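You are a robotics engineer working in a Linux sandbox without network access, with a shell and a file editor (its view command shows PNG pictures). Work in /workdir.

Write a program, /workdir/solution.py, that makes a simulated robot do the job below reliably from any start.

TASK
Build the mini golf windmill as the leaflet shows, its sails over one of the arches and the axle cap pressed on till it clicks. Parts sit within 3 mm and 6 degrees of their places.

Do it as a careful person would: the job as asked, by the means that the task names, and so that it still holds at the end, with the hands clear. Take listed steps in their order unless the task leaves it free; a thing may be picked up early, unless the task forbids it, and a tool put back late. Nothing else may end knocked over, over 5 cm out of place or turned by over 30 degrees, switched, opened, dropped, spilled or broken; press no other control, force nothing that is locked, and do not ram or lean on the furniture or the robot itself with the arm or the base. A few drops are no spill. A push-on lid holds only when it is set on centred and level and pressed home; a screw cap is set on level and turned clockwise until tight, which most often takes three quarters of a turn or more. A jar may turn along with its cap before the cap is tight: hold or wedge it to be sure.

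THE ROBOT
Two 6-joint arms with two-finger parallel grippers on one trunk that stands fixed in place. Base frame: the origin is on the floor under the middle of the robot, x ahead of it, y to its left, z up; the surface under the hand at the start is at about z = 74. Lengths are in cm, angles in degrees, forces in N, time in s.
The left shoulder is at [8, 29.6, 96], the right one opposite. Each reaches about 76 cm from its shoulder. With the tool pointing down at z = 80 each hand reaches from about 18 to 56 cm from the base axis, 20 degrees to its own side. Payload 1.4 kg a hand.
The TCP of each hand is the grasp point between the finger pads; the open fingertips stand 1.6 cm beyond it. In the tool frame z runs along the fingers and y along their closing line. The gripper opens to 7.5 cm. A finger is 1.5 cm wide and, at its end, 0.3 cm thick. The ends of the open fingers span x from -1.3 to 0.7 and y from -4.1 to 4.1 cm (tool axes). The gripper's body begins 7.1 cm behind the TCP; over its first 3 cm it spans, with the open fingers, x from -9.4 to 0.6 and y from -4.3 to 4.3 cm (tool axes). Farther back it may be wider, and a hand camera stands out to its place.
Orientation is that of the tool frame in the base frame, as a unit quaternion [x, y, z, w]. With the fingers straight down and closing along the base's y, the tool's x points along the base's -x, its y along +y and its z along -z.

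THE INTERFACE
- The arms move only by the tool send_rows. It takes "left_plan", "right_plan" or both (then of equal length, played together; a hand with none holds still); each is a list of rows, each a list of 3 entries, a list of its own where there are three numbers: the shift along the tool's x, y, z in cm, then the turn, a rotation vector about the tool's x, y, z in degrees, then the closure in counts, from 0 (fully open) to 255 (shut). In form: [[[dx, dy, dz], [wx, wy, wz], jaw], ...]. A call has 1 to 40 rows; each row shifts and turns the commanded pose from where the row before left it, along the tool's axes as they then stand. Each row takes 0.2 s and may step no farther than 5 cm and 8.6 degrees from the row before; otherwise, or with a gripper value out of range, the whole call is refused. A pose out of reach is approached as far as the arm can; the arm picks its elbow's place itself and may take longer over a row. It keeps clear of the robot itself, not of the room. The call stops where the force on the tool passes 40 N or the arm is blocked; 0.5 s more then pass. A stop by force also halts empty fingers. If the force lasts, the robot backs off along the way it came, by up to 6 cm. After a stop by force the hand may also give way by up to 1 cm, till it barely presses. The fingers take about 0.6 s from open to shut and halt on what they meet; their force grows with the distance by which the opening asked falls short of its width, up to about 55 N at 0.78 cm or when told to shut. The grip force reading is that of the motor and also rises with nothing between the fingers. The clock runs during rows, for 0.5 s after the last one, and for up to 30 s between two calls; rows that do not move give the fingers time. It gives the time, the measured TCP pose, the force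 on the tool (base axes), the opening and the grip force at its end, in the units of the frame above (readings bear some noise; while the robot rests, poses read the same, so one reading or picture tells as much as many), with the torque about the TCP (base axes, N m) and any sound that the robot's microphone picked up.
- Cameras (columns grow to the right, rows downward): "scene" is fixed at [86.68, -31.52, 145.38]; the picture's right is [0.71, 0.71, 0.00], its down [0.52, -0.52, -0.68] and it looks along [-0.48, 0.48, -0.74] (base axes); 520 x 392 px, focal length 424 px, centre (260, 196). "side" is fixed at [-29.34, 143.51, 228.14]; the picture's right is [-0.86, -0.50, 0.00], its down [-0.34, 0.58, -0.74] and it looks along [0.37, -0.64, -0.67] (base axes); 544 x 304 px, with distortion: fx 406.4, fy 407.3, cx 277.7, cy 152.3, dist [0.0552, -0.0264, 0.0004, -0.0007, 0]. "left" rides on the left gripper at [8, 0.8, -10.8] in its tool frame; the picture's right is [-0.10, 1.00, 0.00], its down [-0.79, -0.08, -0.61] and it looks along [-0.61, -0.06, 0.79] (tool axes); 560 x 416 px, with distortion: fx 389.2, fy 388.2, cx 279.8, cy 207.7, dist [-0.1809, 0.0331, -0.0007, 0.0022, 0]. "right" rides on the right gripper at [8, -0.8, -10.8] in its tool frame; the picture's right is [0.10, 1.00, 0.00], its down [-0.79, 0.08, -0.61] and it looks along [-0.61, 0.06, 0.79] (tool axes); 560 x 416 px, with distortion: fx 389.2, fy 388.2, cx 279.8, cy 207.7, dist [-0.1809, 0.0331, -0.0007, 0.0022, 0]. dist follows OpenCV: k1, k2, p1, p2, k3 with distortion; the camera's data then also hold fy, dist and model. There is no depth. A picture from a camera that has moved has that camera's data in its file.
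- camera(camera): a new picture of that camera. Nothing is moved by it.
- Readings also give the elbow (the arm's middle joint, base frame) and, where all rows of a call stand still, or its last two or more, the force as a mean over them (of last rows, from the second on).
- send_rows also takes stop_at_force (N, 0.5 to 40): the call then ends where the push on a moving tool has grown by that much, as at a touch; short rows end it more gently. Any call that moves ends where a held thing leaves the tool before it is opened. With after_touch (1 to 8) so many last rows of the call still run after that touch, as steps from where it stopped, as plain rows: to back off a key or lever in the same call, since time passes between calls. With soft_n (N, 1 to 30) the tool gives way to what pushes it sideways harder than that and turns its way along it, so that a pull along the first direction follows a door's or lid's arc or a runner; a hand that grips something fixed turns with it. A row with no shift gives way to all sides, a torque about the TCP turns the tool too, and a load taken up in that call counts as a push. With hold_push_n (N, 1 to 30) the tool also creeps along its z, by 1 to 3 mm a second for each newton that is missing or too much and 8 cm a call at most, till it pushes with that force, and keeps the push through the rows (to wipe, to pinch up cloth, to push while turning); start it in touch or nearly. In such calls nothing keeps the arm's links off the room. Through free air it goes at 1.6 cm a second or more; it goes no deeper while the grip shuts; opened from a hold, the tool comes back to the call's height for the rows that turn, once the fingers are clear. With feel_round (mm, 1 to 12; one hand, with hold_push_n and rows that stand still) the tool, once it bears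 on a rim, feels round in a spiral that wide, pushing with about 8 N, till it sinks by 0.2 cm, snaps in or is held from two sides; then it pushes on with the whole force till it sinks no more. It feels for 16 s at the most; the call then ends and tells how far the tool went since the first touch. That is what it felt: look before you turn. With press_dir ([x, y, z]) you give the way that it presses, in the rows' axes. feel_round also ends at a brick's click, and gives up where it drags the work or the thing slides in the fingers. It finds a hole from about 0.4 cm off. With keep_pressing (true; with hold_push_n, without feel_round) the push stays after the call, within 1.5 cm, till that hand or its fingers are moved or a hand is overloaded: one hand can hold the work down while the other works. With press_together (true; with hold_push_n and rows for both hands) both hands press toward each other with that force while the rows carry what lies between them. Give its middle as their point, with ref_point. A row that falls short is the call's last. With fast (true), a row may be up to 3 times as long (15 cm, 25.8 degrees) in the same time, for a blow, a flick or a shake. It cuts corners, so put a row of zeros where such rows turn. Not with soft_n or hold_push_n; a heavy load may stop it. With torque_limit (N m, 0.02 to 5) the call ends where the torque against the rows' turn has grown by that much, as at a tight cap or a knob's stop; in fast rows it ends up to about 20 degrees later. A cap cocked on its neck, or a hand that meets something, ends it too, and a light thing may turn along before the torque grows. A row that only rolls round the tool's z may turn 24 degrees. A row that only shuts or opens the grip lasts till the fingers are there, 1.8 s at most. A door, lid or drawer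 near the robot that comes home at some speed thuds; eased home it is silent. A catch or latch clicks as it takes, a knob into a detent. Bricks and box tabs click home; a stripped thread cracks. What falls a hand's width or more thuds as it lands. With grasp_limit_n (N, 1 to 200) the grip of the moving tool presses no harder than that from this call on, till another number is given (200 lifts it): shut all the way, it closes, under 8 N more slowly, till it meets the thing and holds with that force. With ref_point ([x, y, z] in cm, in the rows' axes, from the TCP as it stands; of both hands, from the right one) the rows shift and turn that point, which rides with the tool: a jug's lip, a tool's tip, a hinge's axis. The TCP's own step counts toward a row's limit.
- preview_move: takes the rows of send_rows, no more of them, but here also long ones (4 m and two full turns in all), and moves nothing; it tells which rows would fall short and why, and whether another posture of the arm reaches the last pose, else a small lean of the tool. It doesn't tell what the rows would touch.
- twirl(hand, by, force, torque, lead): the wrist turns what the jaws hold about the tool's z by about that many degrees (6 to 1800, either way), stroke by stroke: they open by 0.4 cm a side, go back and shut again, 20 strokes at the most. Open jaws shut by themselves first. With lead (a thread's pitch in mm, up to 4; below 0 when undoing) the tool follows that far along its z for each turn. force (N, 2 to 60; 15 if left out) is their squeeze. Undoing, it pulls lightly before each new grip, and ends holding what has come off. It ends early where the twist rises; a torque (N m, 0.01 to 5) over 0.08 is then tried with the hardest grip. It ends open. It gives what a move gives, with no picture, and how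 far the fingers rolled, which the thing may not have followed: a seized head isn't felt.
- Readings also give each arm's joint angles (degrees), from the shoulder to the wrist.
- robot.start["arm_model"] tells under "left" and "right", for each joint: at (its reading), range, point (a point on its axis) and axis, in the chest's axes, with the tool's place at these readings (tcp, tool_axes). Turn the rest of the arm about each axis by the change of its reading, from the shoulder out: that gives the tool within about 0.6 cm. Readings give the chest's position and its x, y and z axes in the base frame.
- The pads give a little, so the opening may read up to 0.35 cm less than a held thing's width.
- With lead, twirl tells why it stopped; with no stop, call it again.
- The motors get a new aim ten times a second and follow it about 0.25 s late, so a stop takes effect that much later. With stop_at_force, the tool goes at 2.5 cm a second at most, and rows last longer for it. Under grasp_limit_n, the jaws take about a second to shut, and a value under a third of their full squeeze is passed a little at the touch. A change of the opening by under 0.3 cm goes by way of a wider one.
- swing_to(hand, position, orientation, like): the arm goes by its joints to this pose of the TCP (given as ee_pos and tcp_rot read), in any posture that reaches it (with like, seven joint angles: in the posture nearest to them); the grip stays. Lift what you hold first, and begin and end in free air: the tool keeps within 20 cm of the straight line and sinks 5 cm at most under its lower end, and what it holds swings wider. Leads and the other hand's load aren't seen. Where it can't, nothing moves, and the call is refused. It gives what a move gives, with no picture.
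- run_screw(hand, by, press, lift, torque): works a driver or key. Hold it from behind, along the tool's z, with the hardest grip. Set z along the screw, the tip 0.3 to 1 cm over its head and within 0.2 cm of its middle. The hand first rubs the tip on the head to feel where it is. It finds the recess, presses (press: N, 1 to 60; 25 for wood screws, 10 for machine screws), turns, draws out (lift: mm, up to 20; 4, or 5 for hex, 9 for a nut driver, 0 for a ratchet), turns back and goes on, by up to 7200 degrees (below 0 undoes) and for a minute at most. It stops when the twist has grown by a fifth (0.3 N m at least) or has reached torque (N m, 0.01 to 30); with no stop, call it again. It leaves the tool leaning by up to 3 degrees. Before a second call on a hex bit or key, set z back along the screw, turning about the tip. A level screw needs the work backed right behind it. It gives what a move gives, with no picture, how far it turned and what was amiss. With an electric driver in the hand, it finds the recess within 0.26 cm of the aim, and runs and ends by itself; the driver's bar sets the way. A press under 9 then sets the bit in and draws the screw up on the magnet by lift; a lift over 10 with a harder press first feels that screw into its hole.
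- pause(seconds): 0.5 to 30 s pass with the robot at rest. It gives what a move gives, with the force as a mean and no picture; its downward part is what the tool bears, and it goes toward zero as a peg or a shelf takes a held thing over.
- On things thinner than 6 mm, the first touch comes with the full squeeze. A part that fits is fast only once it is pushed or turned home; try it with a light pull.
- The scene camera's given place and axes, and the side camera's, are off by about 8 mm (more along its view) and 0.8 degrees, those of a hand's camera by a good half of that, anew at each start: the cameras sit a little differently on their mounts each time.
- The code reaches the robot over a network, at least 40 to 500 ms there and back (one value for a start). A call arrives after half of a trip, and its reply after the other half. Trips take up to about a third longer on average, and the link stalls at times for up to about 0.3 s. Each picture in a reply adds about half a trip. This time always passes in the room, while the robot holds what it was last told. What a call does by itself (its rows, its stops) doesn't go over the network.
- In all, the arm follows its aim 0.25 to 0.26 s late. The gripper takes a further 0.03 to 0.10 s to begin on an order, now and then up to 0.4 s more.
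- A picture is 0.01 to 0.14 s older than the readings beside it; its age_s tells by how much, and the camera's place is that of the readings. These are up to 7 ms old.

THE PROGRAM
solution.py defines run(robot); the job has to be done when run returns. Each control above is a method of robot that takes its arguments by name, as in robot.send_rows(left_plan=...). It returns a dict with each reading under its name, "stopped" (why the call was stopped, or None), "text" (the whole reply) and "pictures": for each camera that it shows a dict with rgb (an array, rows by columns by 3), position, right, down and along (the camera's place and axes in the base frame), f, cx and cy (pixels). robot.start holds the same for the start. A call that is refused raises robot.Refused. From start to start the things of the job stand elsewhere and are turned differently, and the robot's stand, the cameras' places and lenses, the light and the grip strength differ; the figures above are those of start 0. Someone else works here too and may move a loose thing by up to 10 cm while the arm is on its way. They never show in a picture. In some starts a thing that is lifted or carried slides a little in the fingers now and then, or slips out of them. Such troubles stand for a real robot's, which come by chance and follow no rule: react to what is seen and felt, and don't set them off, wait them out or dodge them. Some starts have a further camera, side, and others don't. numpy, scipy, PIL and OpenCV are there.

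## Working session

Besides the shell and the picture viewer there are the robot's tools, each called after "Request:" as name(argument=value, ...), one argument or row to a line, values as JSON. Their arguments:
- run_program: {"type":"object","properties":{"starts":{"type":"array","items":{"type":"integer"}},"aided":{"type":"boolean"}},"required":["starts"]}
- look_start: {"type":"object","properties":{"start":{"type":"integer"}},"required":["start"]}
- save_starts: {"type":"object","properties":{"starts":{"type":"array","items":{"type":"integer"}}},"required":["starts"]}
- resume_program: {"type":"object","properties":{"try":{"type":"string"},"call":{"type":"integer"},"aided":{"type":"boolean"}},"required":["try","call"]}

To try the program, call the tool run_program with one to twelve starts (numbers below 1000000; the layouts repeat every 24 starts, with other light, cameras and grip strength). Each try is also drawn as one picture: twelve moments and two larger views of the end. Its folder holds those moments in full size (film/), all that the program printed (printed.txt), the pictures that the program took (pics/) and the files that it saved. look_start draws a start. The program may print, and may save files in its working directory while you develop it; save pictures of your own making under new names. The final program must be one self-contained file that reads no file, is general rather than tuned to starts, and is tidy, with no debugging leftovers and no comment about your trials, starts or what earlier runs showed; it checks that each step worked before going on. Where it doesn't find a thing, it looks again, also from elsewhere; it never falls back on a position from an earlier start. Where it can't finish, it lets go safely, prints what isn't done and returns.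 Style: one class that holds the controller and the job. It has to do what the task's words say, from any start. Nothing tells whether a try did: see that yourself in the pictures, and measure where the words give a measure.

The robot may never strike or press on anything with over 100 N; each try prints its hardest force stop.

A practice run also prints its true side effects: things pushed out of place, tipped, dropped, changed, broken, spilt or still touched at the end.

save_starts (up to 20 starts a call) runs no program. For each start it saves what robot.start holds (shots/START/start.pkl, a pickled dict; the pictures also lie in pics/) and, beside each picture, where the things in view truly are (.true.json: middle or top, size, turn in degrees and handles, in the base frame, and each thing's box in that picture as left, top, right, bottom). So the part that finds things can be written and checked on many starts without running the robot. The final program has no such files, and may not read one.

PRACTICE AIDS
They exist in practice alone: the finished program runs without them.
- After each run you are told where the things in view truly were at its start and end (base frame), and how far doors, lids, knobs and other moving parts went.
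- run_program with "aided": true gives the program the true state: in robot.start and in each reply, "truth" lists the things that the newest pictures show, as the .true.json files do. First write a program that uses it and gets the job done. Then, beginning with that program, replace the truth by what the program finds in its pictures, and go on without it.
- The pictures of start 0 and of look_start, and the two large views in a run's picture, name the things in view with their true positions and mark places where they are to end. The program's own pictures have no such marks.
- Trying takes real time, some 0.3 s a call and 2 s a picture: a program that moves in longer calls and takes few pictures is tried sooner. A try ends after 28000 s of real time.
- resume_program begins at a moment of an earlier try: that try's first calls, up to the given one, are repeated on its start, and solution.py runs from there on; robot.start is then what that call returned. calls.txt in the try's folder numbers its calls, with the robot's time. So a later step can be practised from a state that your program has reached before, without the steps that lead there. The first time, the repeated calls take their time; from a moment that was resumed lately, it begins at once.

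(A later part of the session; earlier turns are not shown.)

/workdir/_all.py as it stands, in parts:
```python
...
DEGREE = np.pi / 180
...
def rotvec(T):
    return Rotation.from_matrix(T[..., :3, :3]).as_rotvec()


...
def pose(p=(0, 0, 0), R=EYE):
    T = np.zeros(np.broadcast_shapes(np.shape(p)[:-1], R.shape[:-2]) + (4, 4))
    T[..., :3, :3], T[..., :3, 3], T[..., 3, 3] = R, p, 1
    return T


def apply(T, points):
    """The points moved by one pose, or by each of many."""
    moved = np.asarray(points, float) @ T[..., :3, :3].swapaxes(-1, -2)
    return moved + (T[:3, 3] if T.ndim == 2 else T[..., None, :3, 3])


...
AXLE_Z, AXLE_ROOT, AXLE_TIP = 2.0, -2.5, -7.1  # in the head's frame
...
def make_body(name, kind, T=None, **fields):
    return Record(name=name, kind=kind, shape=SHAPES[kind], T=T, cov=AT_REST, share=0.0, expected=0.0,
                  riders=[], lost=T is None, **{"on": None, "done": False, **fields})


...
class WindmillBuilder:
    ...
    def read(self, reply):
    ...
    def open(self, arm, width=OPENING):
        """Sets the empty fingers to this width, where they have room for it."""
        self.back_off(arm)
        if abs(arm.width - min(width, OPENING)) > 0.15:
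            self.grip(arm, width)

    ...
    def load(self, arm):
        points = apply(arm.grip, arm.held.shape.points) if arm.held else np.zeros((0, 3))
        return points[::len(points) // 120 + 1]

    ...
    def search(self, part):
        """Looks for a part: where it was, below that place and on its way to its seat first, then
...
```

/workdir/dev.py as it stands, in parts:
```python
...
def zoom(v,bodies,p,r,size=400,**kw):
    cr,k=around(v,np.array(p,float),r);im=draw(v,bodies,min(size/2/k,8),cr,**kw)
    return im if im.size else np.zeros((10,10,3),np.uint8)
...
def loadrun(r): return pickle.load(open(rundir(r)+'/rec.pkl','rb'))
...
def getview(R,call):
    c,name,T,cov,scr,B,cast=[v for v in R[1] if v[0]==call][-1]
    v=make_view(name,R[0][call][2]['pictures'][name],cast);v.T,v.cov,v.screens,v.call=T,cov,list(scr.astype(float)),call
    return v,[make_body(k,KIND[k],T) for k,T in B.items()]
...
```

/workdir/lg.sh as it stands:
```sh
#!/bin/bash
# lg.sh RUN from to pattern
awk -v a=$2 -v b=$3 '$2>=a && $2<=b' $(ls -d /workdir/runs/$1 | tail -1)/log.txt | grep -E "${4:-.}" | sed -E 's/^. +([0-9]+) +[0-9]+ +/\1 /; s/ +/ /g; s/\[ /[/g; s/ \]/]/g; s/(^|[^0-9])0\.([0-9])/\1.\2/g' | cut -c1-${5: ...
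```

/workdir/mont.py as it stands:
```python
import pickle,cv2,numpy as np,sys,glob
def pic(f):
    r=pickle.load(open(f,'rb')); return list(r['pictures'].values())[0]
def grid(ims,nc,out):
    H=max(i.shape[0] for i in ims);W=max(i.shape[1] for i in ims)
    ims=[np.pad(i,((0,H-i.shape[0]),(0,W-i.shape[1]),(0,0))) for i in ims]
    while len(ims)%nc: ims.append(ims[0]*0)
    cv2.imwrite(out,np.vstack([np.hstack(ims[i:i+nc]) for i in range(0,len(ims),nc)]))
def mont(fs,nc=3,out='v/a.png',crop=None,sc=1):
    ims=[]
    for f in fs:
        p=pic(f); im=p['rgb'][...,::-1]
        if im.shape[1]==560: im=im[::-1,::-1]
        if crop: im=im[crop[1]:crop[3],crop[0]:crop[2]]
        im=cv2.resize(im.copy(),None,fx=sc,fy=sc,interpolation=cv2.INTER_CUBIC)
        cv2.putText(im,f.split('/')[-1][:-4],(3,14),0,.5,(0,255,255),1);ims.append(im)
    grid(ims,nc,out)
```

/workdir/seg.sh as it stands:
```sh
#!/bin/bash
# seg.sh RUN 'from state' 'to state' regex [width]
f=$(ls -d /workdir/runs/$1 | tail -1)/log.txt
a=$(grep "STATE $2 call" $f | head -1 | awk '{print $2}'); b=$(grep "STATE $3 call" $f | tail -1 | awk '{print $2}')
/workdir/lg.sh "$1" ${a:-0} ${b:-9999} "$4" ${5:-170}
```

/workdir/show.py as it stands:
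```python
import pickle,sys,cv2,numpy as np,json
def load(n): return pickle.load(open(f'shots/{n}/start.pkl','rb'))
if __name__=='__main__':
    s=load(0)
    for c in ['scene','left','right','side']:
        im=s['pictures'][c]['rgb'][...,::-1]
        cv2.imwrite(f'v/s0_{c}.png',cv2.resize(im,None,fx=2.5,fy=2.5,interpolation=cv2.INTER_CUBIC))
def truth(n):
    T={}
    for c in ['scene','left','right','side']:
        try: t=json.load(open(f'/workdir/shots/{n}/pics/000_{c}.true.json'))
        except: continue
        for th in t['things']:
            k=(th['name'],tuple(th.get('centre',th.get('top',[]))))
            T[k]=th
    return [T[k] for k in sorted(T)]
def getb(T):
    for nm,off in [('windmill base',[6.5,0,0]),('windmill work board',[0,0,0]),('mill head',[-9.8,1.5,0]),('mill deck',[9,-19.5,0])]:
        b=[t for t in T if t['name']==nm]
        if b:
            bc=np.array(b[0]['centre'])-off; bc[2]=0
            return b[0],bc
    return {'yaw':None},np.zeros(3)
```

```bash
cd /workdir && cat dev.py t8.py; cat runs/035_start141/printed.txt | tail -20
```

```text
import pickle,glob,time,sys,os
_s=''.join(open(f).read() for f in sorted(glob.glob('/workdir/src/*.py')));open('/workdir/_all.py','w').write(_s);exec(compile(_s,'/workdir/_all.py','exec'))
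from mont import grid,pic
from show import load,truth,getb
np.set_printoptions(precision=2,suppress=True,linewidth=170)
def rgb_of(v): return np.clip(v.level**2-20,0,255)
def draw(v,bodies,sc=2,crop=None,others=(),gain=1.,pad=12):
    im=cv2.resize(np.clip(rgb_of(v)[...,::-1]*gain,0,255).astype(np.uint8),None,fx=sc,fy=sc,interpolation=cv2.INTER_CUBIC)
    e=find_edges(v,list(bodies),others,3); a,s=match(e.offset,e.strength,np.zeros(len(e.points)),1.5)
    for p,k in zip(e.pixels,s):
        cv2.circle(im,tuple((((p+.5)*sc-.5)*16).astype(int)),14 if sc>1.2 else 8,(0,255,0) if k>.15 else (255,0,255),-1,cv2.LINE_AA,4)
    if isinstance(crop,str):
        if len(e.pixels): lo=np.maximum(e.pixels.min(0)-pad,0);hi=e.pixels.max(0)+pad; crop=[*lo,*hi]
        else: crop=None
    if crop is not None: c=np.maximum(np.array(crop)*sc,0).astype(int); im=im[c[1]:c[3],c[0]:c[2]]
    return im[::-1,::-1].copy() if v.size[0]==560 else im
def around(v,p,r):
    c=project(v,np.array(p,float));k=r*v.focal[0]/norm(p-v.T[:3,3]);return [*(c-k),*(c+k)],k
def zoom(v,bodies,p,r,size=400,**kw):
    cr,k=around(v,np.array(p,float),r);im=draw(v,bodies,min(size/2/k,8),cr,**kw)
    return im if im.size else np.zeros((10,10,3),np.uint8)
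def rectify(v,o,u,w,ur,wr,res=40):
    a=np.arange(ur[0],ur[1],1/res);b=np.arange(wr[1],wr[0],-1/res)
    P=np.array(o,float)+a[None,:,None]*u+b[:,None,None]*w
    im=np.clip(sample(rgb_of(v),project(v,P))*1.4,0,255).astype(np.uint8)[...,::-1].copy()
    for i in range(int(np.ceil(ur[0])),int(ur[1])+1):
        for j in range(int(np.ceil(wr[0])),int(wr[1])+1):
            cv2.circle(im,(round((i-ur[0])*res),round((wr[1]-j)*res)),3 if i==0 and j==0 else 1,(255,255,0),-1)
    return im
def dg(d): return np.r_[d[:3],np.degrees(d[3:])]
exec(open('/workdir/dbg.py').read())
class Still:
    Refused=ValueError
    def __init__(s,st): s.start=st
    def camera(s,camera): return s.start
class Replay:
    Refused=ValueError
    def __init__(s,rec): s.rec=rec;s.start=rec[0][2];s.i=0
    def __getattr__(s,k):
        def f(**kw):
            s.i+=1;_L.n=s.i;r=s.rec[s.i];assert r[0]==k,(s.i,r[0],k)
            if isinstance(r[2],str): raise s.Refused(r[2])
            return r[2]
        return f
def rundir(r): return sorted(glob.glob('/workdir/runs/%s'%r))[-1]
def loadrun(r): return pickle.load(open(rundir(r)+'/rec.pkl','rb'))
KIND={p.name:p.kind for p in make_kit()};KIND['board']='board'
def getview(R,call):
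    c,name,T,cov,scr,B,cast=[v for v in R[1] if v[0]==call][-1]
    v=make_view(name,R[0][call][2]['pictures'][name],cast);v.T,v.cov,v.screens,v.call=T,cov,list(scr.astype(float)),call
    return v,[make_body(k,KIND[k],T) for k,T in B.items()]
def state(path):
    b=WindmillBuilder.__new__(WindmillBuilder);_restore(b,glob.glob('/workdir/runs/'+path)[0]);return b
exec(open('dev.py').read())
R=loadrun(sys.argv[1]);ims=[]
for c in sys.argv[2:]:
    c=c.split(':');calls=[v[0] for v in R[1]];k=int(c[0]);k=calls[k] if k<0 else k
    v,B=getview(R,k)
    if len(c)>1:
        p=[b for b in B if b.name.startswith(c[1])][0];im=zoom(v,B if len(c)<4 else [make_body('x','cap',pose([0,0,-99]))],p.T[:3,3],float(c[2]) if len(c)>2 else 5,420)
    else: im=draw(v,B,1.2)
    cv2.putText(im,'%d %s'%(k,v.name),(3,14),0,.5,(0,255,255),1);ims.append(im)
grid(ims,min(len(ims),2 if max(i.shape[1] for i in ims)>500 else 3),'v/a.png')
RETRY first plain wall 1.1 [1.23 0.23 0.59]
RETRY second arched wall 3.75 [3.64 0.09 0.99]
RETRY sails 3.0 [3.18 0.6  2.95]
RETRY sails 3.0 [3.2  0.5  3.17]
RETRY sails 3.0 [3.2  0.42 3.51]
RETRY sails 3.0 [3.01 0.18 1.46]
RETRY sails 3.0 [3.29 0.8  3.68]
Setback: the sails doesn't find its way in
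FOUND sails [ 2.53  0.01 21.42] [ 0.98 -0.18  0.01] False 
SOUND heard: snap
Setback: the cap doesn't sit as it should
FOUND cap [ 0.6  -0.15 21.54] [ 1.   -0.01 -0.04] True 
The windmill is built.
t 1315.2 cpu 116
```

```bash
cd /workdir && cat src/e_arm.py
```

```text
# ---------------------------------------------------------------- the arms

JOINTS = [0, 1, 3, 4, 5, 6]  # the readings' entries that move
JOINT_AXES = np.array([Z, Y, Y, Y, X, Z])
STIFFNESS = np.array([320.0, 320, 320, 40, 40, 40])  # N m per radian
OPENING = 7.5
PAD = np.array([-0.1, 0, 0.75])  # the middle of the fingertips, in the tool frame

# A finger's cross-sections: tool z, back and front x, and thickness.
FINGER = np.array([[-8, -9.4, 0.9, 2.4], [-6, -9.4, 0.9, 2.4], [-5.3, -6.4, 0.9, 2.3],
                   [-3.4, -4.75, 0.9, 1.45], [-1.5, -2.95, 0.9, 0.62], [0, -1.65, 0.88, 0.42],
                   [1.12, -0.71, 0.86, 0.3], [1.56, 0.45, 0.6, 0.25]])
# The fingers' outlines as the hand's camera sees them, with y counted from the pad.
FINGER_TIP = [[-0.71, -0.03, 1.12], [0.55, 0.03, 1.54], [0.86, 0.16, 1.15], [0.89, 0.62, -1.56]]
FINGER_LINES = (np.array([[-5.24, 0.23, -4.04]] + FINGER_TIP + [[0.91, 2.31, -5.66]]),
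                np.array([[-4.71, 0.19, -3.36]] + FINGER_TIP + [[0.82, 2.23, -5.22]]))
PALM = ((-9.4, 0.9), (-4.5, 4.5), (-10.1, -6.2))


def finger_shape(side, width):
    return make_shape([wire((line + Y * width / 2) * [1, s, 1], np.array([-0.3, s * (0.5 + width / 2), -3]),
                            "finger", unit(X - Z)) for line, s in zip(FINGER_LINES, (-side, side))], 0.15)


def finger_points(levels, width):
    """Points round both fingers' cross-sections at these levels: (finger, level, point, 3)."""
    back, front, thick = (np.interp(levels, FINGER[:, 0], column) for column in FINGER.T[1:])
    one = np.array([[x, width / 2 + y, levels] for x in (back, (back + front) / 2, front)
                    for y in (0 * thick, thick)]).transpose(2, 0, 1)
    return np.array([one, one * [1, -1, 1]])


def make_arm(start, name):
    """An arm's chain from the robot's own model, with its errors still unknown."""
    model = start["arm_model"][name]
    at, limits, points, axes = (np.array(model[key], float)[JOINTS]
                                for key in ("at", "range", "point", "axis"))
    sign = np.sign(axes[0, 2])
    scale, zero = DEGREE * np.array([sign, 1, 1, 1, sign, sign]), np.array([0, 0, 0, 0, 90, 0])
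    arm = Record(name=name, side=-sign, limits=np.sort((limits.T - zero) * scale, 0),
                 links=np.zeros((7, 3)), motors=(at - zero) * scale,
                 home=np.radians([-10 * sign, -5, 100, 62, 0, 0]))
    points[0, 2] = points[1, 2]
    points[4:] = points[4] + axes[4] * ((points[5] - points[4]) @ axes[4])
    steps = np.diff(np.vstack([np.zeros(3), points, model["tcp"]]), axis=0)
    turns = np.concatenate([[EYE], frames(arm, arm.motors)[:6, :3, :3]])
    arm.links = np.einsum("ni,nij->nj", steps, turns)
    arm.chest = pose(start["chest position"], axes_of(*start["chest axes"]))
    tool = pose(start[name + "_ee_pos"], arm.chest[:3, :3] @ axes_of(*model["tool_axes"]))
    arm.told_mount = inv(tool) @ camera_pose(start["pictures"][name])
    # What is estimated: four kinds of joint error, the chest's pose in the world, the camera's mount.
    arm.errors, arm.base, arm.mount = np.zeros(24), arm.chest, arm.told_mount
    arm.cov = block_diag(np.diag(ERROR_SPREAD ** 2), spread([1.8, 1.8, 0.5], [0.7, 0.9, 1]),
                         spread([0.3, 0.3, 0.6], 0.35, arm.mount))
    arm.command, arm.in_step, arm.jaw, arm.width = arm.motors, False, 0, OPENING
    arm.held, arm.grip, arm.way_out, arm.calibrations = None, None, None, 0
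    return arm


def frames(arm, q):
    """The poses of the six links and the tool in the chest's frame: (..., 7, 4, 4)."""
    steps = pose(arm.links, rot(np.concatenate([JOINT_AXES * q[..., None], 0 * q[..., None, :3]], -2)))
    return np.stack(list(itertools.accumulate(np.moveaxis(steps, -3, 0), np.matmul)), -3)


def tool_at(arm, q):
    return arm.base @ frames(arm, q)[..., 6, :, :]


def solve(arm, T):
    """Joint angles that put the tool at T in the chest's frame; not a number where none do."""
    x, z = T[..., :3, 0], T[..., :3, 2]
    wrist = T[..., :3, 3] - T[..., :3, :3] @ arm.links[6] - arm.links[0]
    swing = np.arctan2(wrist[..., 1], wrist[..., 0])
    c, s = np.cos(swing), np.sin(swing)

    def in_plane(v):
        return v[..., 2] + 1j * (v[..., 0] * c + v[..., 1] * s)

    _, shoulder, upper, fore, hand = (link[2] + 1j * link[0] for link in arm.links[:5])
    down = np.exp(1j * np.angle(in_plane(z)))
    reach = in_plane(wrist) - shoulder - hand * down
    cosine = (abs(reach) ** 2 - abs(upper) ** 2 - abs(fore) ** 2) / (2 * abs(upper) * abs(fore))
    elbow = np.arccos(np.where(abs(cosine) < 1, cosine, np.nan)) - np.angle(fore / upper)
    lift = np.angle(reach) - np.angle(upper + fore * np.exp(1j * elbow))
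    pitch = np.angle(down * np.exp(-1j * (lift + elbow)))
    sway = np.arctan2(z[..., 0] * s - z[..., 1] * c, abs(in_plane(z)))
    roll = np.arctan2((x[..., 1] * c - x[..., 0] * s) / np.cos(sway), (in_plane(x) / down).imag)
    return np.stack([swing, lift, elbow, pitch, sway, roll], -1)


def joints_for(arm, T):
    return solve(arm, inv(arm.base) @ T)


def joint_effects(links, point):
    """The nudge of a pose at this point for a turn of each joint: (..., 6, 6)."""
    axes = np.einsum("...nij,nj->...ni", links[..., :6, :3, :3], JOINT_AXES)
    levers = point[..., None, :] - links[..., :6, :3, 3]
    return np.concatenate([np.cross(axes, levers), axes], -1).swapaxes(-1, -2)


def jacobian(arm, point):
    """The joints' effects, in the world, on this point of the tool as it now stands."""
    return joint_effects(arm.base @ frames(arm, arm.q), apply(arm.tool, point))


# A joint's true angle differs from its motor's by an offset, a sag per N m of weight, a play that
# follows the weight's sign, and a rest that holds only near the present posture.
ERROR_SPREAD = np.radians([[0.6, 0.7, 0.8, 2.2, 1.8, 2.6], [0.06, 0.06, 0.06, 0.3, 0.3, 0.3],
                           [0.1, 0.1, 0.1, 0.25, 0.25, 0.25], [0.1] * 6]).ravel()
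ZEROED = np.radians([0, 10, 90, 80, 0, 0])  # here the offsets turn the tool but do not shift it
LINK_WEIGHTS = np.array([0, 13.7, 9.8, 4.4, 3.9, 6.9])  # N


def weight_torques(links):
    """The torque of the arm's own weight on each joint, in N m."""
    P, hand = np.moveaxis(links[..., :3, 3], -2, 0), links[..., 5, :3, 2]
    centres = [P[0], (P[1] + P[2]) / 2, (P[2] + P[3]) / 2, 0.3 * P[3] + 0.7 * P[4],
               P[5] + 3.5 * hand, P[5] + 7.6 * hand]
    borne = np.triu(np.tile(LINK_WEIGHTS, (6, 1)))
    levers = borne @ np.stack(centres, -2) - borne.sum(1)[:, None] * links[..., :6, :3, 3]
    return np.einsum("...nij,nj,...ni->...n", links[..., :6, :3, :3], JOINT_AXES, np.cross(levers, -Z)) / 100


def error_terms(arm, motors):
    """How the true joint angles follow each of the joint errors: (..., 6, 24)."""
    links, metres = frames(arm, motors), np.repeat([[0.01], [1]], 3, axis=0)
    J, at_zero = (metres * joint_effects(chain, chain[..., 6, :3, 3]) for chain in (links, frames(arm, ZEROED)))
    undone = (J.swapaxes(-1, -2) @ inv(J @ J.swapaxes(-1, -2) + 1e-4 * np.eye(6)))[..., :3] @ at_zero[:3]
    torques = weight_torques(links)[..., None] * np.eye(6)
    return np.concatenate([np.eye(6) - undone, torques, np.tanh(torques / 0.1), np.eye(6) + 0 * torques], -1)


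def motors_for(arm, q):
    """The motors' angles that give these true ones, and by how much they miss them."""
    motors = q
    for _ in range(6):
        miss = motors + error_terms(arm, motors) @ arm.errors - q
        motors = motors - miss
    return motors, norm(miss, axis=-1)


def set_motors(arm, motors):
    """Takes over a reading of the motors and reckons where the arm truly is."""
    keep = np.exp(-norm(motors - arm.motors) / (25 * DEGREE))
    fade = np.r_[np.ones(18), np.full(6, keep), np.ones(12)]
    arm.cov = arm.cov * np.outer(fade, fade) + np.diag(1 - fade ** 2) * ERROR_SPREAD[-1] ** 2
    arm.errors = arm.errors * fade[:24]
    arm.motors, arm.q = motors, motors + error_terms(arm, motors) @ arm.errors
    arm.tool = tool_at(arm, arm.q)
    if arm.held:
        arm.held.T = arm.tool @ arm.grip


def camera_terms(arm):
    """How the hand camera's pose follows each of the things that are estimated."""
    lever = np.cross(EYE, (arm.tool @ arm.mount - arm.base)[:3, 3]).T
    return np.hstack([jacobian(arm, arm.mount[:3, 3]) @ error_terms(arm, arm.motors),
                      np.block([[EYE, lever], [0 * EYE, EYE]]), np.kron(np.eye(2), arm.tool[:3, :3])])


def learn(arm, terms, before, moved, after):
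    """Kalman step for a camera pose that a fit has moved, its covariance narrowing as given."""
    gain = arm.cov @ terms.T @ inv(before)
    step = gain @ moved
    arm.cov = arm.cov - gain @ (before - after) @ gain.T
    arm.errors = arm.errors + step[:24]
    arm.base, arm.mount = nudge(arm.base, step[24:30]), nudge(arm.mount, step[30:])
    set_motors(arm, arm.motors)


def loosen(arm):
    """Allows that the arm is farther from its reckoned pose than usual."""
    arm.cov[18:24, 18:24] += np.eye(6) * (0.4 * DEGREE) ** 2


def limbs(arm, q):
    """The arm and the hand's camera as capsules in the world: ends, radius, number of samples."""
    links = arm.base @ frames(arm, q)
    camera = apply(arm.told_mount, -1.2 * Z)

    def at(link, point=np.zeros(3)):
        return links[..., link, :3, :3] @ point + links[..., link, :3, 3]

    return [(at(1), at(2), 4.5, 3), (at(2), at(2, arm.links[3] * X), 4.5, 2),
            (at(2, arm.links[3] * X), at(3), 3.5, 8), (at(3, -Y), at(3, Y), 3.8, 2),
            (at(4), at(4, -5 * X), 3.6, 3), (at(4), at(5, 5.5 * Z), 3.3, 3),
            (at(5, 3 * Z), at(6, camera), 0.7, 7), (at(6, camera), at(6, camera + 0.1 * X), 1.8, 1)]


@functools.lru_cache
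def hand_hulls(width):
    levels = finger_points(FINGER[:, 0], width)
    return np.array([hull(finger[i:i + 2].reshape(-1, 3)) for finger in levels
                     for i in range(len(FINGER) - 1)] + [box(*PALM)])


def arm_hulls(arm, q, width, loaded=True):
    hand = list(hand_hulls(width)) + (list(arm.held.shape.hulls @ inv(arm.grip)) if loaded and arm.held else [])
    return list(hand @ inv(tool_at(arm, q))) + [capsule(*limb[:3]) for limb in limbs(arm, q)]


def hand_cloud(width):
    """Points on the gripper in the tool frame, and the room that each needs."""
    fingers = finger_points(np.r_[1.56, 1.12, np.arange(0.6, -3, -0.6), np.arange(-3, -6.5, -1)], width)
    fingers = fingers.reshape(-1, 3)
    palm = list(itertools.product(np.linspace(*PALM[0], 6), np.linspace(*PALM[1], 6), PALM[2]))
    return np.vstack([fingers, palm]), np.r_[0.1 + 0.05 * (1.56 - fingers[:, 2]), np.full(len(palm), 0.6)]


def clearance(arm, q, width, hulls, load=np.zeros((0, 3))):
    """For each posture: the spare room of the whole arm, and of all but its fingertips and load."""
    hand, needs = hand_cloud(width)
    clouds, needs = [apply(tool_at(arm, q), np.vstack([hand, load]))], [needs, np.zeros(len(load))]
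    for a, b, radius, count in limbs(arm, q):
        clouds.append(np.linspace(b, a, count, endpoint=False, axis=1))
        needs.append(np.full(count, radius + 0.4))
    needs = np.concatenate(needs)
    spare = distance(np.concatenate(clouds, 1), hulls) - needs
    return spare.min(1), spare[:, needs > 0.25].min(1)


def hands_apart(grasps, widths, other_grasp, other_width):
    """The spare room between two hands on one part, for each of the first one's grasps."""
    hulls = hand_hulls(other_width + 1.2) @ inv(other_grasp)
    room = np.zeros(grasps.shape[:-2])
    for width in np.unique(widths):
        some, (hand, needs) = np.broadcast_to(widths == width, room.shape), hand_cloud(width + 1)
        room[some] = (distance(apply(grasps[some], hand), hulls) - 2 * needs).min(1)
    return room


def crowding(room):
    return np.where(room > 0, np.exp(-room.clip(0)), np.inf)


def strain(arm, q):
    """A cost that grows near the joints' limits and the stretched elbow; infinite beyond them."""
    cost, some = np.full(q.shape[:-1], np.inf), (abs(q - q.clip(*arm.limits)) < 5 * DEGREE).all(-1)
    if some.any():
        motors, miss = motors_for(arm, q[some])
        room = np.minimum(motors - arm.limits[0], arm.limits[1] - motors) / DEGREE
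        room[:, 2] = np.minimum(room[:, 2] - 15, (np.minimum(motors, q[some])[:, 2] / DEGREE - 20) / 2)
        room[:, 4] -= 12
        stretch = np.sqrt(miss / (0.2 * DEGREE))
        free = (room.min(1) > 3) & (stretch < 1)
        cost[some] = np.where(free, np.exp((3 - room.clip(3)) / 7).sum(1) + stretch, np.inf)
    return cost
```

```bash
cd /workdir && ./seg.sh 035_start141 'sails' 'sails done' 'measure|sits|STRAI|SOUND|TROUBLE|FOUND|RETRY|BARRED|STATE|observer' 150 | head -70
```

```text
749 observer left [-.18 .97 .16] side [-.02 1. -.06]
749 STATE sails call 749 t 846.3
752 measure sails .90/349 .98/83 [-5.07 -.3 -.11 -0. -.09 .67] slid [-.02 -.06 -.1 -.02 -.59 .52] on [6.7 -.18 19.48] 
760 measure sails .89/397 .96/82 [-3.83 .3 .13 0. -.31 .06] slid [.01 .04 -.03 -.09 -.01 0.] on [6.75 -.25 19.47] 
767 measure sails .88/416 .99/78 [-3.32 .08 -.02 0. -.13 -.33] slid [-.01 -.01 .03 -.05 -.01 -.03] on [6.78 -.34 19.47] 
772 measure sails .90/418 .98/77 [-3.22 -.04 -.06 0. .04 -.41] slid [-0. .01 .02 -.02 -0. 0.] on [6.77 -.33 19.48] 
777 measure sails .90/417 .95/80 [-3.21 -0. -.44 .01 -2.94 -.29] slid [.06 -.04 -.13 .27 -.27 .22] on [7.2 -.47 19.52] 
777 RETRY sails 3.0 [3.18 .6 2.95]
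786 measure sails .89/416 .95/81 [-3.73 -.06 .54 -.08 2.57 -.85] slid [-.09 .02 .18 -.27 .35 -.31] on [6.87 -.33 19.49] 
788 observer left [-.17 .91 .38] side [-.35 .86 .37]
788 STATE sails again call 788 t 877.5
791 measure sails .93/380 .95/81 [-3.71 -.14 .57 -.09 3.15 -.97] slid [.04 -0. -.04 .1 -.02 .09] on [6.83 -.26 19.48] 
794 measure sails .91/379 .94/81 [-3.72 -.12 .58 -.09 3.21 -.99] slid [.01 .01 -.01 -.11 -.06 -.03] on [6.82 -.28 19.48] 
798 measure sails .92/338 .95/81 [-4.14 -.15 -.19 -.02 .67 .06] slid [-0. -0. -0. .07 .01 .03] on [6.83 -.32 19.43] 
808 measure sails .89/365 .96/74 [-3.28 -.03 -.04 0. -0. -.46] slid [-.01 0. -.02 -0. -.11 -.03] on [6.85 -.31 19.43] 
812 measure sails .90/367 .95/74 [-3.25 -.06 -.04 .01 -.11 -.49] slid [.01 .03 -0. -.1 .05 -.04] on [6.85 -.31 19.43] 
817 measure sails .91/375 .98/70 [-3.22 .11 -.32 .08 -3.17 -.07] slid [.03 -.04 -.08 .15 -.34 .15] on [7.34 -.49 19.49] 
817 RETRY sails 3.0 [3.2 .5 3.17]
825 measure sails .91/373 .98/76 [-3.66 .1 .5 -.22 2.49 -3.34] slid [-.06 .02 .17 -.12 .5 -.25] on [6.88 -.39 19.41] 
828 measure sails .90/371 .97/78 [-3.65 .12 .52 -.24 2.68 -3.65] slid [.02 -0. -.04 .01 -.1 .08] on [6.86 -.39 19.41] 
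832 measure sails .91/320 .95/81 [-4.08 -.53 -.27 -.06 .64 -.57] slid [.01 .01 -.04 -.01 -.05 .02] on [6.83 -.35 19.45] 
842 measure sails .90/322 .97/77 [-3.23 -.25 .1 .02 -.23 .07] slid [-.01 -.01 -.01 .01 -.09 .02] on [6.82 -.34 19.45] 
847 measure sails .91/325 .94/75 [-3.21 -.18 -.25 .33 -3.47 .43] slid [.03 -.04 -.07 .23 -.19 .22] on [7.38 -.5 19.51] 
847 RETRY sails 3.0 [3.2 .42 3.51]
856 measure sails .93/326 .95/86 [-3.63 -.9 .47 -.2 2.64 1.1] slid [-.04 -0. .13 -.24 .31 -.21] on [6.83 -.25 19.46] 
858 observer left [-.5 .85 .16] side [-.55 .82 -.17]
858 STATE sails again call 858 t 933.9
861 measure sails .90/392 .95/63 [-3.64 -.92 .43 -.16 2.37 1.42] slid [-.02 .01 -.03 .06 -.27 .04] on [6.84 -.28 19.55] 
864 measure sails .91/391 .96/63 [-3.66 -.92 .42 -.16 2.39 1.29] slid [.02 .02 -.01 -.07 .04 -.03] on [6.85 -.29 19.55] 
868 measure sails .88/390 .96/54 [-4.15 -.24 -.08 -.05 .66 -.43] slid [.01 -0. .01 -.04 .01 0.] on [6.98 -.43 19.53] 
881 measure sails .88/391 .97/44 [-3.29 .03 -.07 -0. .03 .18] slid [.01 .04 -.03 .09 -.02 -.08] on [6.99 -.45 19.53] 
887 measure sails .88/391 .99/43 [-3.27 .02 -.01 -.01 .11 .22] slid [-.02 -.02 .02 .03 -.05 .04] on [7.04 -.51 19.53] 
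896 measure sails .78/380 .96/38 [-3.02 -.04 -.09 .07 -1.45 -.08] slid [.22 -.07 -.35 .78 .39 .7] on [7.23 -.53 19.53] 
896 RETRY sails 3.0 [3.01 .18 1.46]
908 measure sails .90/377 .94/60 [-3.7 -.16 .43 -.11 1.38 -2.27] slid [-.23 .04 .42 -.78 -.27 -.7] on [7.05 -.52 19.54] 
911 measure sails .88/391 .96/61 [-3.79 -.12 .36 -.13 1.55 -2.4] slid [.02 .02 -.04 -.04 -.06 -0.] on [7.08 -.55 19.54] 
915 measure sails .89/388 .94/58 [-4.07 -.58 -.33 0. .06 -.99] slid [.02 .03 -.04 .03 -.1 .02] on [7.09 -.57 19.53] 
927 measure sails .88/389 .93/55 [-3.38 -.46 -.14 .06 -.5 -.12] slid [-.02 -.03 -.01 0. -0. .01] on [7.19 -.58 19.53] 
936 measure sails .87/385 .93/56 [-3.29 -.53 -.59 .36 -3.64 -.34] slid [.14 -.06 -.23 .58 -.17 .56] on [7.64 -.58 19.49] 
936 RETRY sails 3.0 [3.29 .8 3.68]
948 measure sails .93/385 .97/60 [-3.42 -.41 .71 -.34 3.04 .06] slid [-.17 .03 .3 -.6 .23 -.61] on [7.2 -.56 19.52] 
950 observer left [-.18 .92 .35] side [-.24 .84 .48]
950 STATE sails again call 950 t 1006.8
953 measure sails .91/343 .98/76 [-3.21 -.7 .69 -.23 2.86 2.05] slid [.03 .02 -.05 -.05 .07 -.07] on [6.92 -.41 19.48] 
953 TROUBLE the sails doesn't find its way in
953 STATE trouble 953 call 953 t 1008.0
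956 observer left [.2 .97 .17] side [.39 .89 -.24]
956 STATE sails again call 956 t 1013.3
959 measure sails .88/428 1.00/78 [-3.04 -.84 .61 -.18 2.39 2.43] slid [-.01 .03 -.01 -.25 -.2 -.12] on [6.71 -.24 19.54] 
964 measure sails .90/427 1.00/76 [-3.64 -.8 .27 -.17 2.1 1.54] slid [.01 -.01 -.01 .11 -.03 .12] on [6.71 -.19 19.53] 
968 measure sails .88/433 1.00/75 [-3.9 -.44 -.08 -.01 .15 .13] slid [-0. -.01 .01 .02 -.04 .02] on [6.69 -.17 19.52] 
977 measure sails .89/429 .99/74 [-3.39 -.13 .05 -0. .03 -.43] slid [.01 .03 -.05 -.08 -.09 -.05] on [6.71 -.2 19.51] 
982 measure sails .89/427 .99/75 [-3.17 -.37 -0. .01 -.14 .64] slid [-.01 -.01 .02 .07 .05 .05] on [6.65 -.16 19.51] 
989 measure sails .89/429 .99/75 [-3.11 -.27 0. .01 -.13 .73] slid [-.01 -.05 .05 .14 .03 .03] on [6.62 -.16 19.51] 
994 measure sails .89/427 .99/72 [-2.47 -.05 -.01 -.02 .31 .09] slid [.01 .05 -.05 -.06 .06 .05] on [6.71 -.18 19.5] 
1000 measure sails .89/425 .99/68 [-1.83 -.05 .09 .01 -.15 -.45] slid [-.01 -0. .01 .03 -.13 -.04] on [6.75 -.2 19.5] 
1000 STRAIGHTEN sails -4.754198355822527
1009 measure sails .90/431 .97/69 [-1.65 -.02 .08 .07 -.71 3.25] slid [-.01 -.08 .04 .12 .1 .04] on [6.66 -.08 19.5] 
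1033 sits sails .96/372 [.26 .74 5.16] 
1050 FOUND sails [2.53 .01 21.42] [.98 -.18 .01] False 
1050 STATE sails done call 1050 t 1105.6
```

```bash
cd /workdir && cat t33.py; cat > t36.py <<'E'
exec(open('dev.py').read())
R=loadrun(sys.argv[1]);ims=[];r=float(sys.argv[2])
for c in sys.argv[3:]:
    raw=c.endswith('r');k=int(c.rstrip('r'))
    v,B=getview(R,k);h=[b for b in B if b.name=='head'][0]
    p=apply(h.T,np.array([AXLE_TIP+1,0,AXLE_Z]))
    im=zoom(v,B if not raw else [make_body('x','cap',pose([0,0,-99]))],p,r,520)
    cv2.putText(im,'%d %s'%(k,v.name),(3,14),0,.5,(0,255,255),1);ims.append(im)
grid(ims,min(len(ims),2),'v/a.png')
E
python3 t36.py 035_start141 7 771 772 771r 772r
```

```text
exec(open('dev.py').read())
R=loadrun(sys.argv[1]);ims=[]
for a in sys.argv[2:]:
    c,p,r,*raw=a.split(':');v,B=getview(R,int(c))
    if raw: B=B[:1]
    ims.append(zoom(v,B,eval(p),float(r),size=380,gain=1.5))
H=max(i.shape[0] for i in ims);W=max(i.shape[1] for i in ims);n=min(len(ims),3 if len(ims)!=4 else 4)
o=np.zeros((H*((len(ims)+n-1)//n),W*n,3),np.uint8)
for k,i in enumerate(ims): o[k//n*H:k//n*H+i.shape[0],k%n*W:k%n*W+i.shape[1]]=i
cv2.imwrite('v/a.png',o)
```

View /workdir/v/a.png

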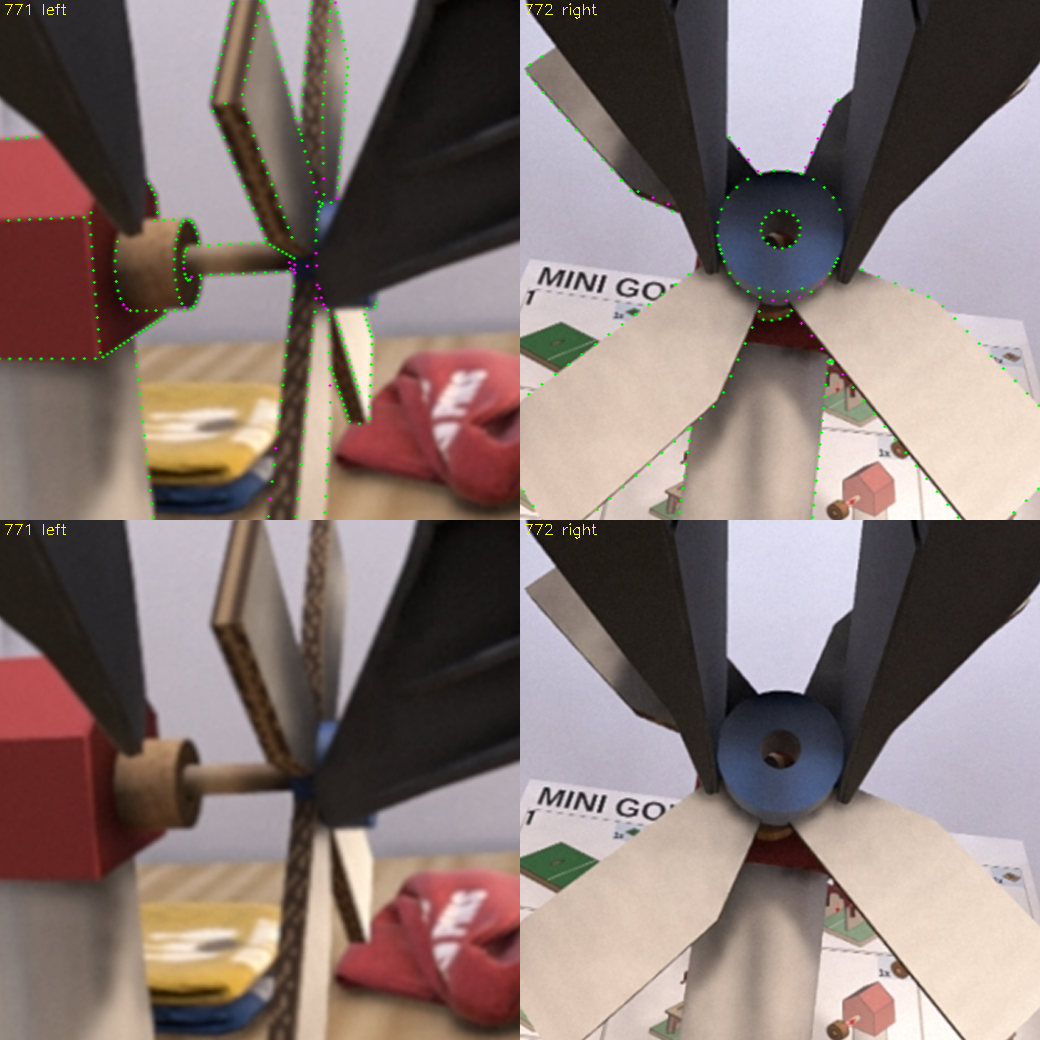

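```bash
cd /workdir && for d in runs/02[689]* runs/03[1235]*; do echo "$(basename $d): $(grep -E 'RETRY' $d/log.txt | sed -E 's/.*RETRY //; s/ \[.*//; s/first /1/; s/second /2/; s/ wall//; s/ /@/' | uniq -c | awk '{printf "%s x%s, ", $2,$1}') || $(grep TROUBLE $d/log.txt | sed 's/.*TROUBLE //' | cut -c1-28 | uniq | head -4| tr '\n' ';')"; done
```

```text
026_start73: sails@3.0 x1,  || the left arm has no free way;the spacer or its seat isn't;
026_start76: cap@1.0 x2,  || 
026_start79:  || the cap doesn't sit as it sh;
026_start83:  || 
026_start84: deck@1.2 x1,  || no hand can take the head to;the left arm has no free way;the left arm can't go the pl;the left arm has no free way;
026_start88:  || 
028_start72: 1arched@7.5 x1,  || the first arched wall or its;the first arched wall doesn';no hand can take the first a;
028_start74: deck@1.2 x1, sails@3.0 x1,  || 
028_start75: cap@1.0 x1,  || 
028_start87:  || 
029_start100: 1arched@7.5 x1, deck@1.2 x1, sails@3.0 x1, cap@1.0 x1,  || the left arm fell short;
029_start103: 1arched@3.75 x5, deck@1.2 x30,  || the first arched wall doesn';no hand can bear on the firs;the first arched wall or its;no hand can bear on the seco;
029_start72: deck@1.2 x2, spacer@4.6 x1,  || the deck isn't seen where it;the sails is nowhere to be s;
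029_start96:  || the fingers missed the first;the first arched wall or its;the fingers missed the first;the sails doesn't sit as it ;
031_start103:  || 
031_start109: spacer@4.6 x1, cap@1.0 x2,  || 
031_start112: 1arched@3.75 x1,  || 
031_start96: spacer@4.6 x2, sails@3.0 x1,  || 
032_start107:  || the deck isn't seen where it;the spacer isn't seen where ;
032_start108:  || the left arm fell short;the spacer isn't seen where ;no hand can take the spacer ;
032_start110:  || 
032_start119:  || the fingers met something on;the cap doesn't sit as it sh;
032_start122: spacer@4.6 x2,  || 
032_start124: 2plain@1.1 x1, 1arched@7.5 x1,  || 
033_start17: cap@1.0 x25,  || dropped;no hand can take the cap to ;the cap doesn't find its way;the right arm has no free wa;
033_start19: sails@3.0 x3,  || dropped;the spacer isn't seen where ;the spacer doesn't sit as it;
033_start3:  || dropped;the first plain wall can't b;no hand can take the first p;
033_start9: 1arched@3.75 x1,  || dropped;the second arched wall can't;the second arched wall isn't;the second arched wall can't;
035_start120:  || the deck isn't seen where it;the cap doesn't sit as it sh;the sails doesn't sit as it ;the sails can't be found;
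035_start126:  || 
035_start127:  || the sails doesn't sit as it ;the cap doesn't sit as it sh;
035_start128: sails@3.0 x5,  || the sails doesn't find its w;
035_start130: sails@3.0 x2,  || 
035_start132:  || a move was stopped: stopped ;no hand can take the spacer ;the spacer lies badly in the;
035_start135: sails@3.0 x1,  || 
035_start141: 1plain@1.1 x1, 2arched@3.75 x1, sails@3.0 x5,  || the sails doesn't find its w;the cap doesn't sit as it sh;
```

```bash
cd /workdir && sed -n '/^def fit/,/^def [a-z_]*(.*):$/p' src/f_see.py | head -80; grep -n "^def " src/f_see.py src/c_solid.py src/a_geom.py | cut -d: -f3 | tr '\n' ' '
```

```text
def fit(views, bodies, others=(), seek=()):
    """Moves the views and the bodies within their covariances until the bodies' edges lie on those
    in the pictures, and narrows the covariances. The things in `seek` may be many pixels off.
    Notes on each thing how much of its edges was to be `expected` and what `share` was found."""
    things = views + bodies
    priors = [thing.T for thing in things]
    for thing in seek:
        if thing in views:
            lock(thing, [thing], [b for b in bodies if b not in seek], bodies + list(others))
        else:
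            lock(thing, views, [thing] + thing.riders, bodies + list(others))
    info = block_diag(*[inv(thing.cov) for thing in things])
    for widths in ((3.0, 2.0, 2.0), (1.5, 1.2, 1.2)):
        edges = joined([find_edges(view, bodies, others, 4) for view in views])
        own = np.c_[edges.view[:, None] == range(len(views)), edges.body[:, None] == range(len(bodies))]
        J = np.hstack([edge_terms(edges, thing.T) * own[:, [i]] * (-1 if i < len(views) else 1)
                       for i, thing in enumerate(things)])
        group = np.unique(edges.edge * len(views) + edges.view, return_inverse=True)[1]
        pull = info @ np.concatenate([gap(prior, thing.T) for prior, thing in zip(priors, things)])
        d = np.zeros(len(pull))
        for width in widths:
            aim, suits = match(edges.offset, edges.strength, J @ d, width)
            # The points of one edge share their error, so a long edge counts less than its length.
            w = suits * edges.weight
            w = w / (0.4 ** 2 + 0.25 ** 2 * np.bincount(group, w)[group])
            cov = inv(info + (J.T * w) @ J)
            d = cov @ (pull + (w * aim) @ J)
        for thing, step in zip(things, d.reshape(-1, 6)):
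            thing.T = nudge(thing.T, step)
    found = edges.weight * (match(edges.offset, edges.strength, J @ d, 1.5)[1] > 0.15)
    for i, thing in enumerate(things):
        thing.cov = cov[6 * i:6 * i + 6, 6 * i:6 * i + 6]
        thing.expected = edges.weight @ own[:, i]
        thing.share = found @ own[:, i] / (thing.expected + 1e-6)


def clearings(view, bodies):
def camera_pose(picture) def make_view(name, picture, cast) def project(view, points) def sample(image, pixels) def shows(view, pixels) def sees(view, points, bodies) def outline_of(shape, T, eye) def find_edges(view, bodies, others, reach) def edge_terms(edges, T) def joined(sets) def match(offset, strength, moved, width) def best_nudge(J, edges, mean, cov, tries=200) def lock(thing, views, bodies, others) def fit(views, bodies, others=(), seek=()) def clearings(view, bodies) def resemblance(view, shape, R, spots, margin) def rect(x, y, half_x, half_y) def circle(x, y, radius, corners=28) def mirrored(right_half) def sides_of(outline) def prism(outline, low, high, axis, ends, sides=None, marks=(), smooth=False, rims=(-1, 1)) def wire(corners, inside, colour, facing) def hides(solid, points, eye) def make_shape(pieces, step=0.4, hulls=None) def hulls_of(body) def unit(v) def rot(w) def rotvec(T) def turn(axis, degrees) def axes_of(x, y, z) def pose(p=(0, 0, 0), R=EYE) def apply(T, points) def nudge(T, d) def gap(A, B) def shifted(T, v) def spread(cm, degrees, R=EYE) def limited(v, length) def across(v, direction) def hull(points, margin=0.0) def box(xs, ys, zs) def capsule(a, b, radius) def distance(points, hulls) def screened(points, eye, hulls) 
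```

```bash
cd /workdir && cat > t37.py <<'E'
exec(open('dev.py').read())
import re
for d in sorted(glob.glob('runs/03[125]*'))+sorted(glob.glob('runs/02[89]*')):
    L=open(d+'/log.txt').read().split('\n')
    ms=[(int(l.split()[1]),l) for l in L if ' measure sails' in l or 'RETRY sails' in l]
    if not ms: continue
    V=pickle.load(open(d+'/rec.pkl','rb'))[1]
    out=[]
    for i,(c,l) in enumerate(ms[:-1]):
        if 'measure' not in l: continue
        g=np.array(re.search(r'\[(.*?)\]',l).group(1).split(),float)
        n=ms[i+1][1]
        if 'measure' not in n: continue
        g2=np.array(re.search(r'\[(.*?)\]',n).group(1).split(),float)
        fail=i+2<len(ms) and 'RETRY' in ms[i+2][1]; ok=g[0]<-3 and g2[0]>-2.75
        if (fail or ok):
            B=[v for v in V if v[0]==c][-1][5]
            t=B['tube'];top=t[:3,3]+4.5*t[:3,2]*np.sign(t[2,2])
            out.append('%s gy%.2f gz%.2f h-t %.2f yaw%.1f'%('OK ' if ok else 'BAD',g[1],g[2],(B['head'][:3,3]-top)[1],rotvec(B['head'])[2]/DEGREE))
    print(d[5:],' | '.join(out[:3]))
E
python3 t37.py
```

```text
031_start103 OK  gy-0.00 gz-0.05 h-t 0.07 yaw-0.2
031_start109 OK  gy-0.06 gz-0.07 h-t 0.00 yaw1.1
031_start112 OK  gy-0.14 gz0.06 h-t 0.06 yaw2.4
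031_start96 BAD gy0.10 gz-0.02 h-t -0.02 yaw-1.8 | OK  gy0.07 gz0.02 h-t 0.01 yaw-1.6
032_start107 OK  gy-0.04 gz-0.01 h-t -0.06 yaw-0.1
032_start110 OK  gy-0.07 gz0.00 h-t 0.04 yaw1.2
032_start119 OK  gy-0.09 gz-0.07 h-t 0.04 yaw2.1
032_start122 OK  gy-0.05 gz0.06 h-t -0.00 yaw1.1
032_start124 OK  gy-0.36 gz-0.02 h-t -0.00 yaw6.1
035_start120 OK  gy0.08 gz-0.07 h-t 0.00 yaw-1.6
035_start126 OK  gy-0.14 gz-0.06 h-t 0.06 yaw2.2
035_start127 OK  gy0.08 gz-0.05 h-t 0.06 yaw-1.3
035_start128 BAD gy-0.15 gz-0.06 h-t -0.11 yaw2.9 | BAD gy-0.23 gz0.03 h-t -0.11 yaw2.9 | BAD gy-0.13 gz0.02 h-t -0.05 yaw3.0
035_start130 BAD gy-0.02 gz0.04 h-t -0.02 yaw1.1 | BAD gy-0.13 gz0.04 h-t -0.03 yaw1.1 | OK  gy0.15 gz-0.01 h-t -0.01 yaw-0.3
035_start135 BAD gy0.07 gz-0.04 h-t 0.08 yaw-1.8 | OK  gy0.07 gz0.05 h-t 0.07 yaw-1.5
035_start141 BAD gy-0.04 gz-0.06 h-t -0.09 yaw0.8 | BAD gy-0.06 gz-0.04 h-t -0.03 yaw2.0 | BAD gy-0.25 gz0.10 h-t -0.11 yaw5.5
028_start74 BAD gy-0.11 gz0.00 h-t 0.04 yaw1.0 | OK  gy-0.07 gz-0.02 h-t 0.01 yaw1.6
028_start75 OK  gy-0.00 gz0.03 h-t -0.01 yaw0.5
028_start87 OK  gy-0.08 gz-0.05 h-t 0.04 yaw1.4
029_start100 BAD gy-0.21 gz-0.02 h-t 0.01 yaw2.8 | OK  gy-0.40 gz0.02 h-t -0.08 yaw7.2
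029_start72 OK  gy0.15 gz0.07 h-t -0.10 yaw-1.9
029_start96 OK  gy0.08 gz-0.10 h-t -0.03 yaw-1.6
```

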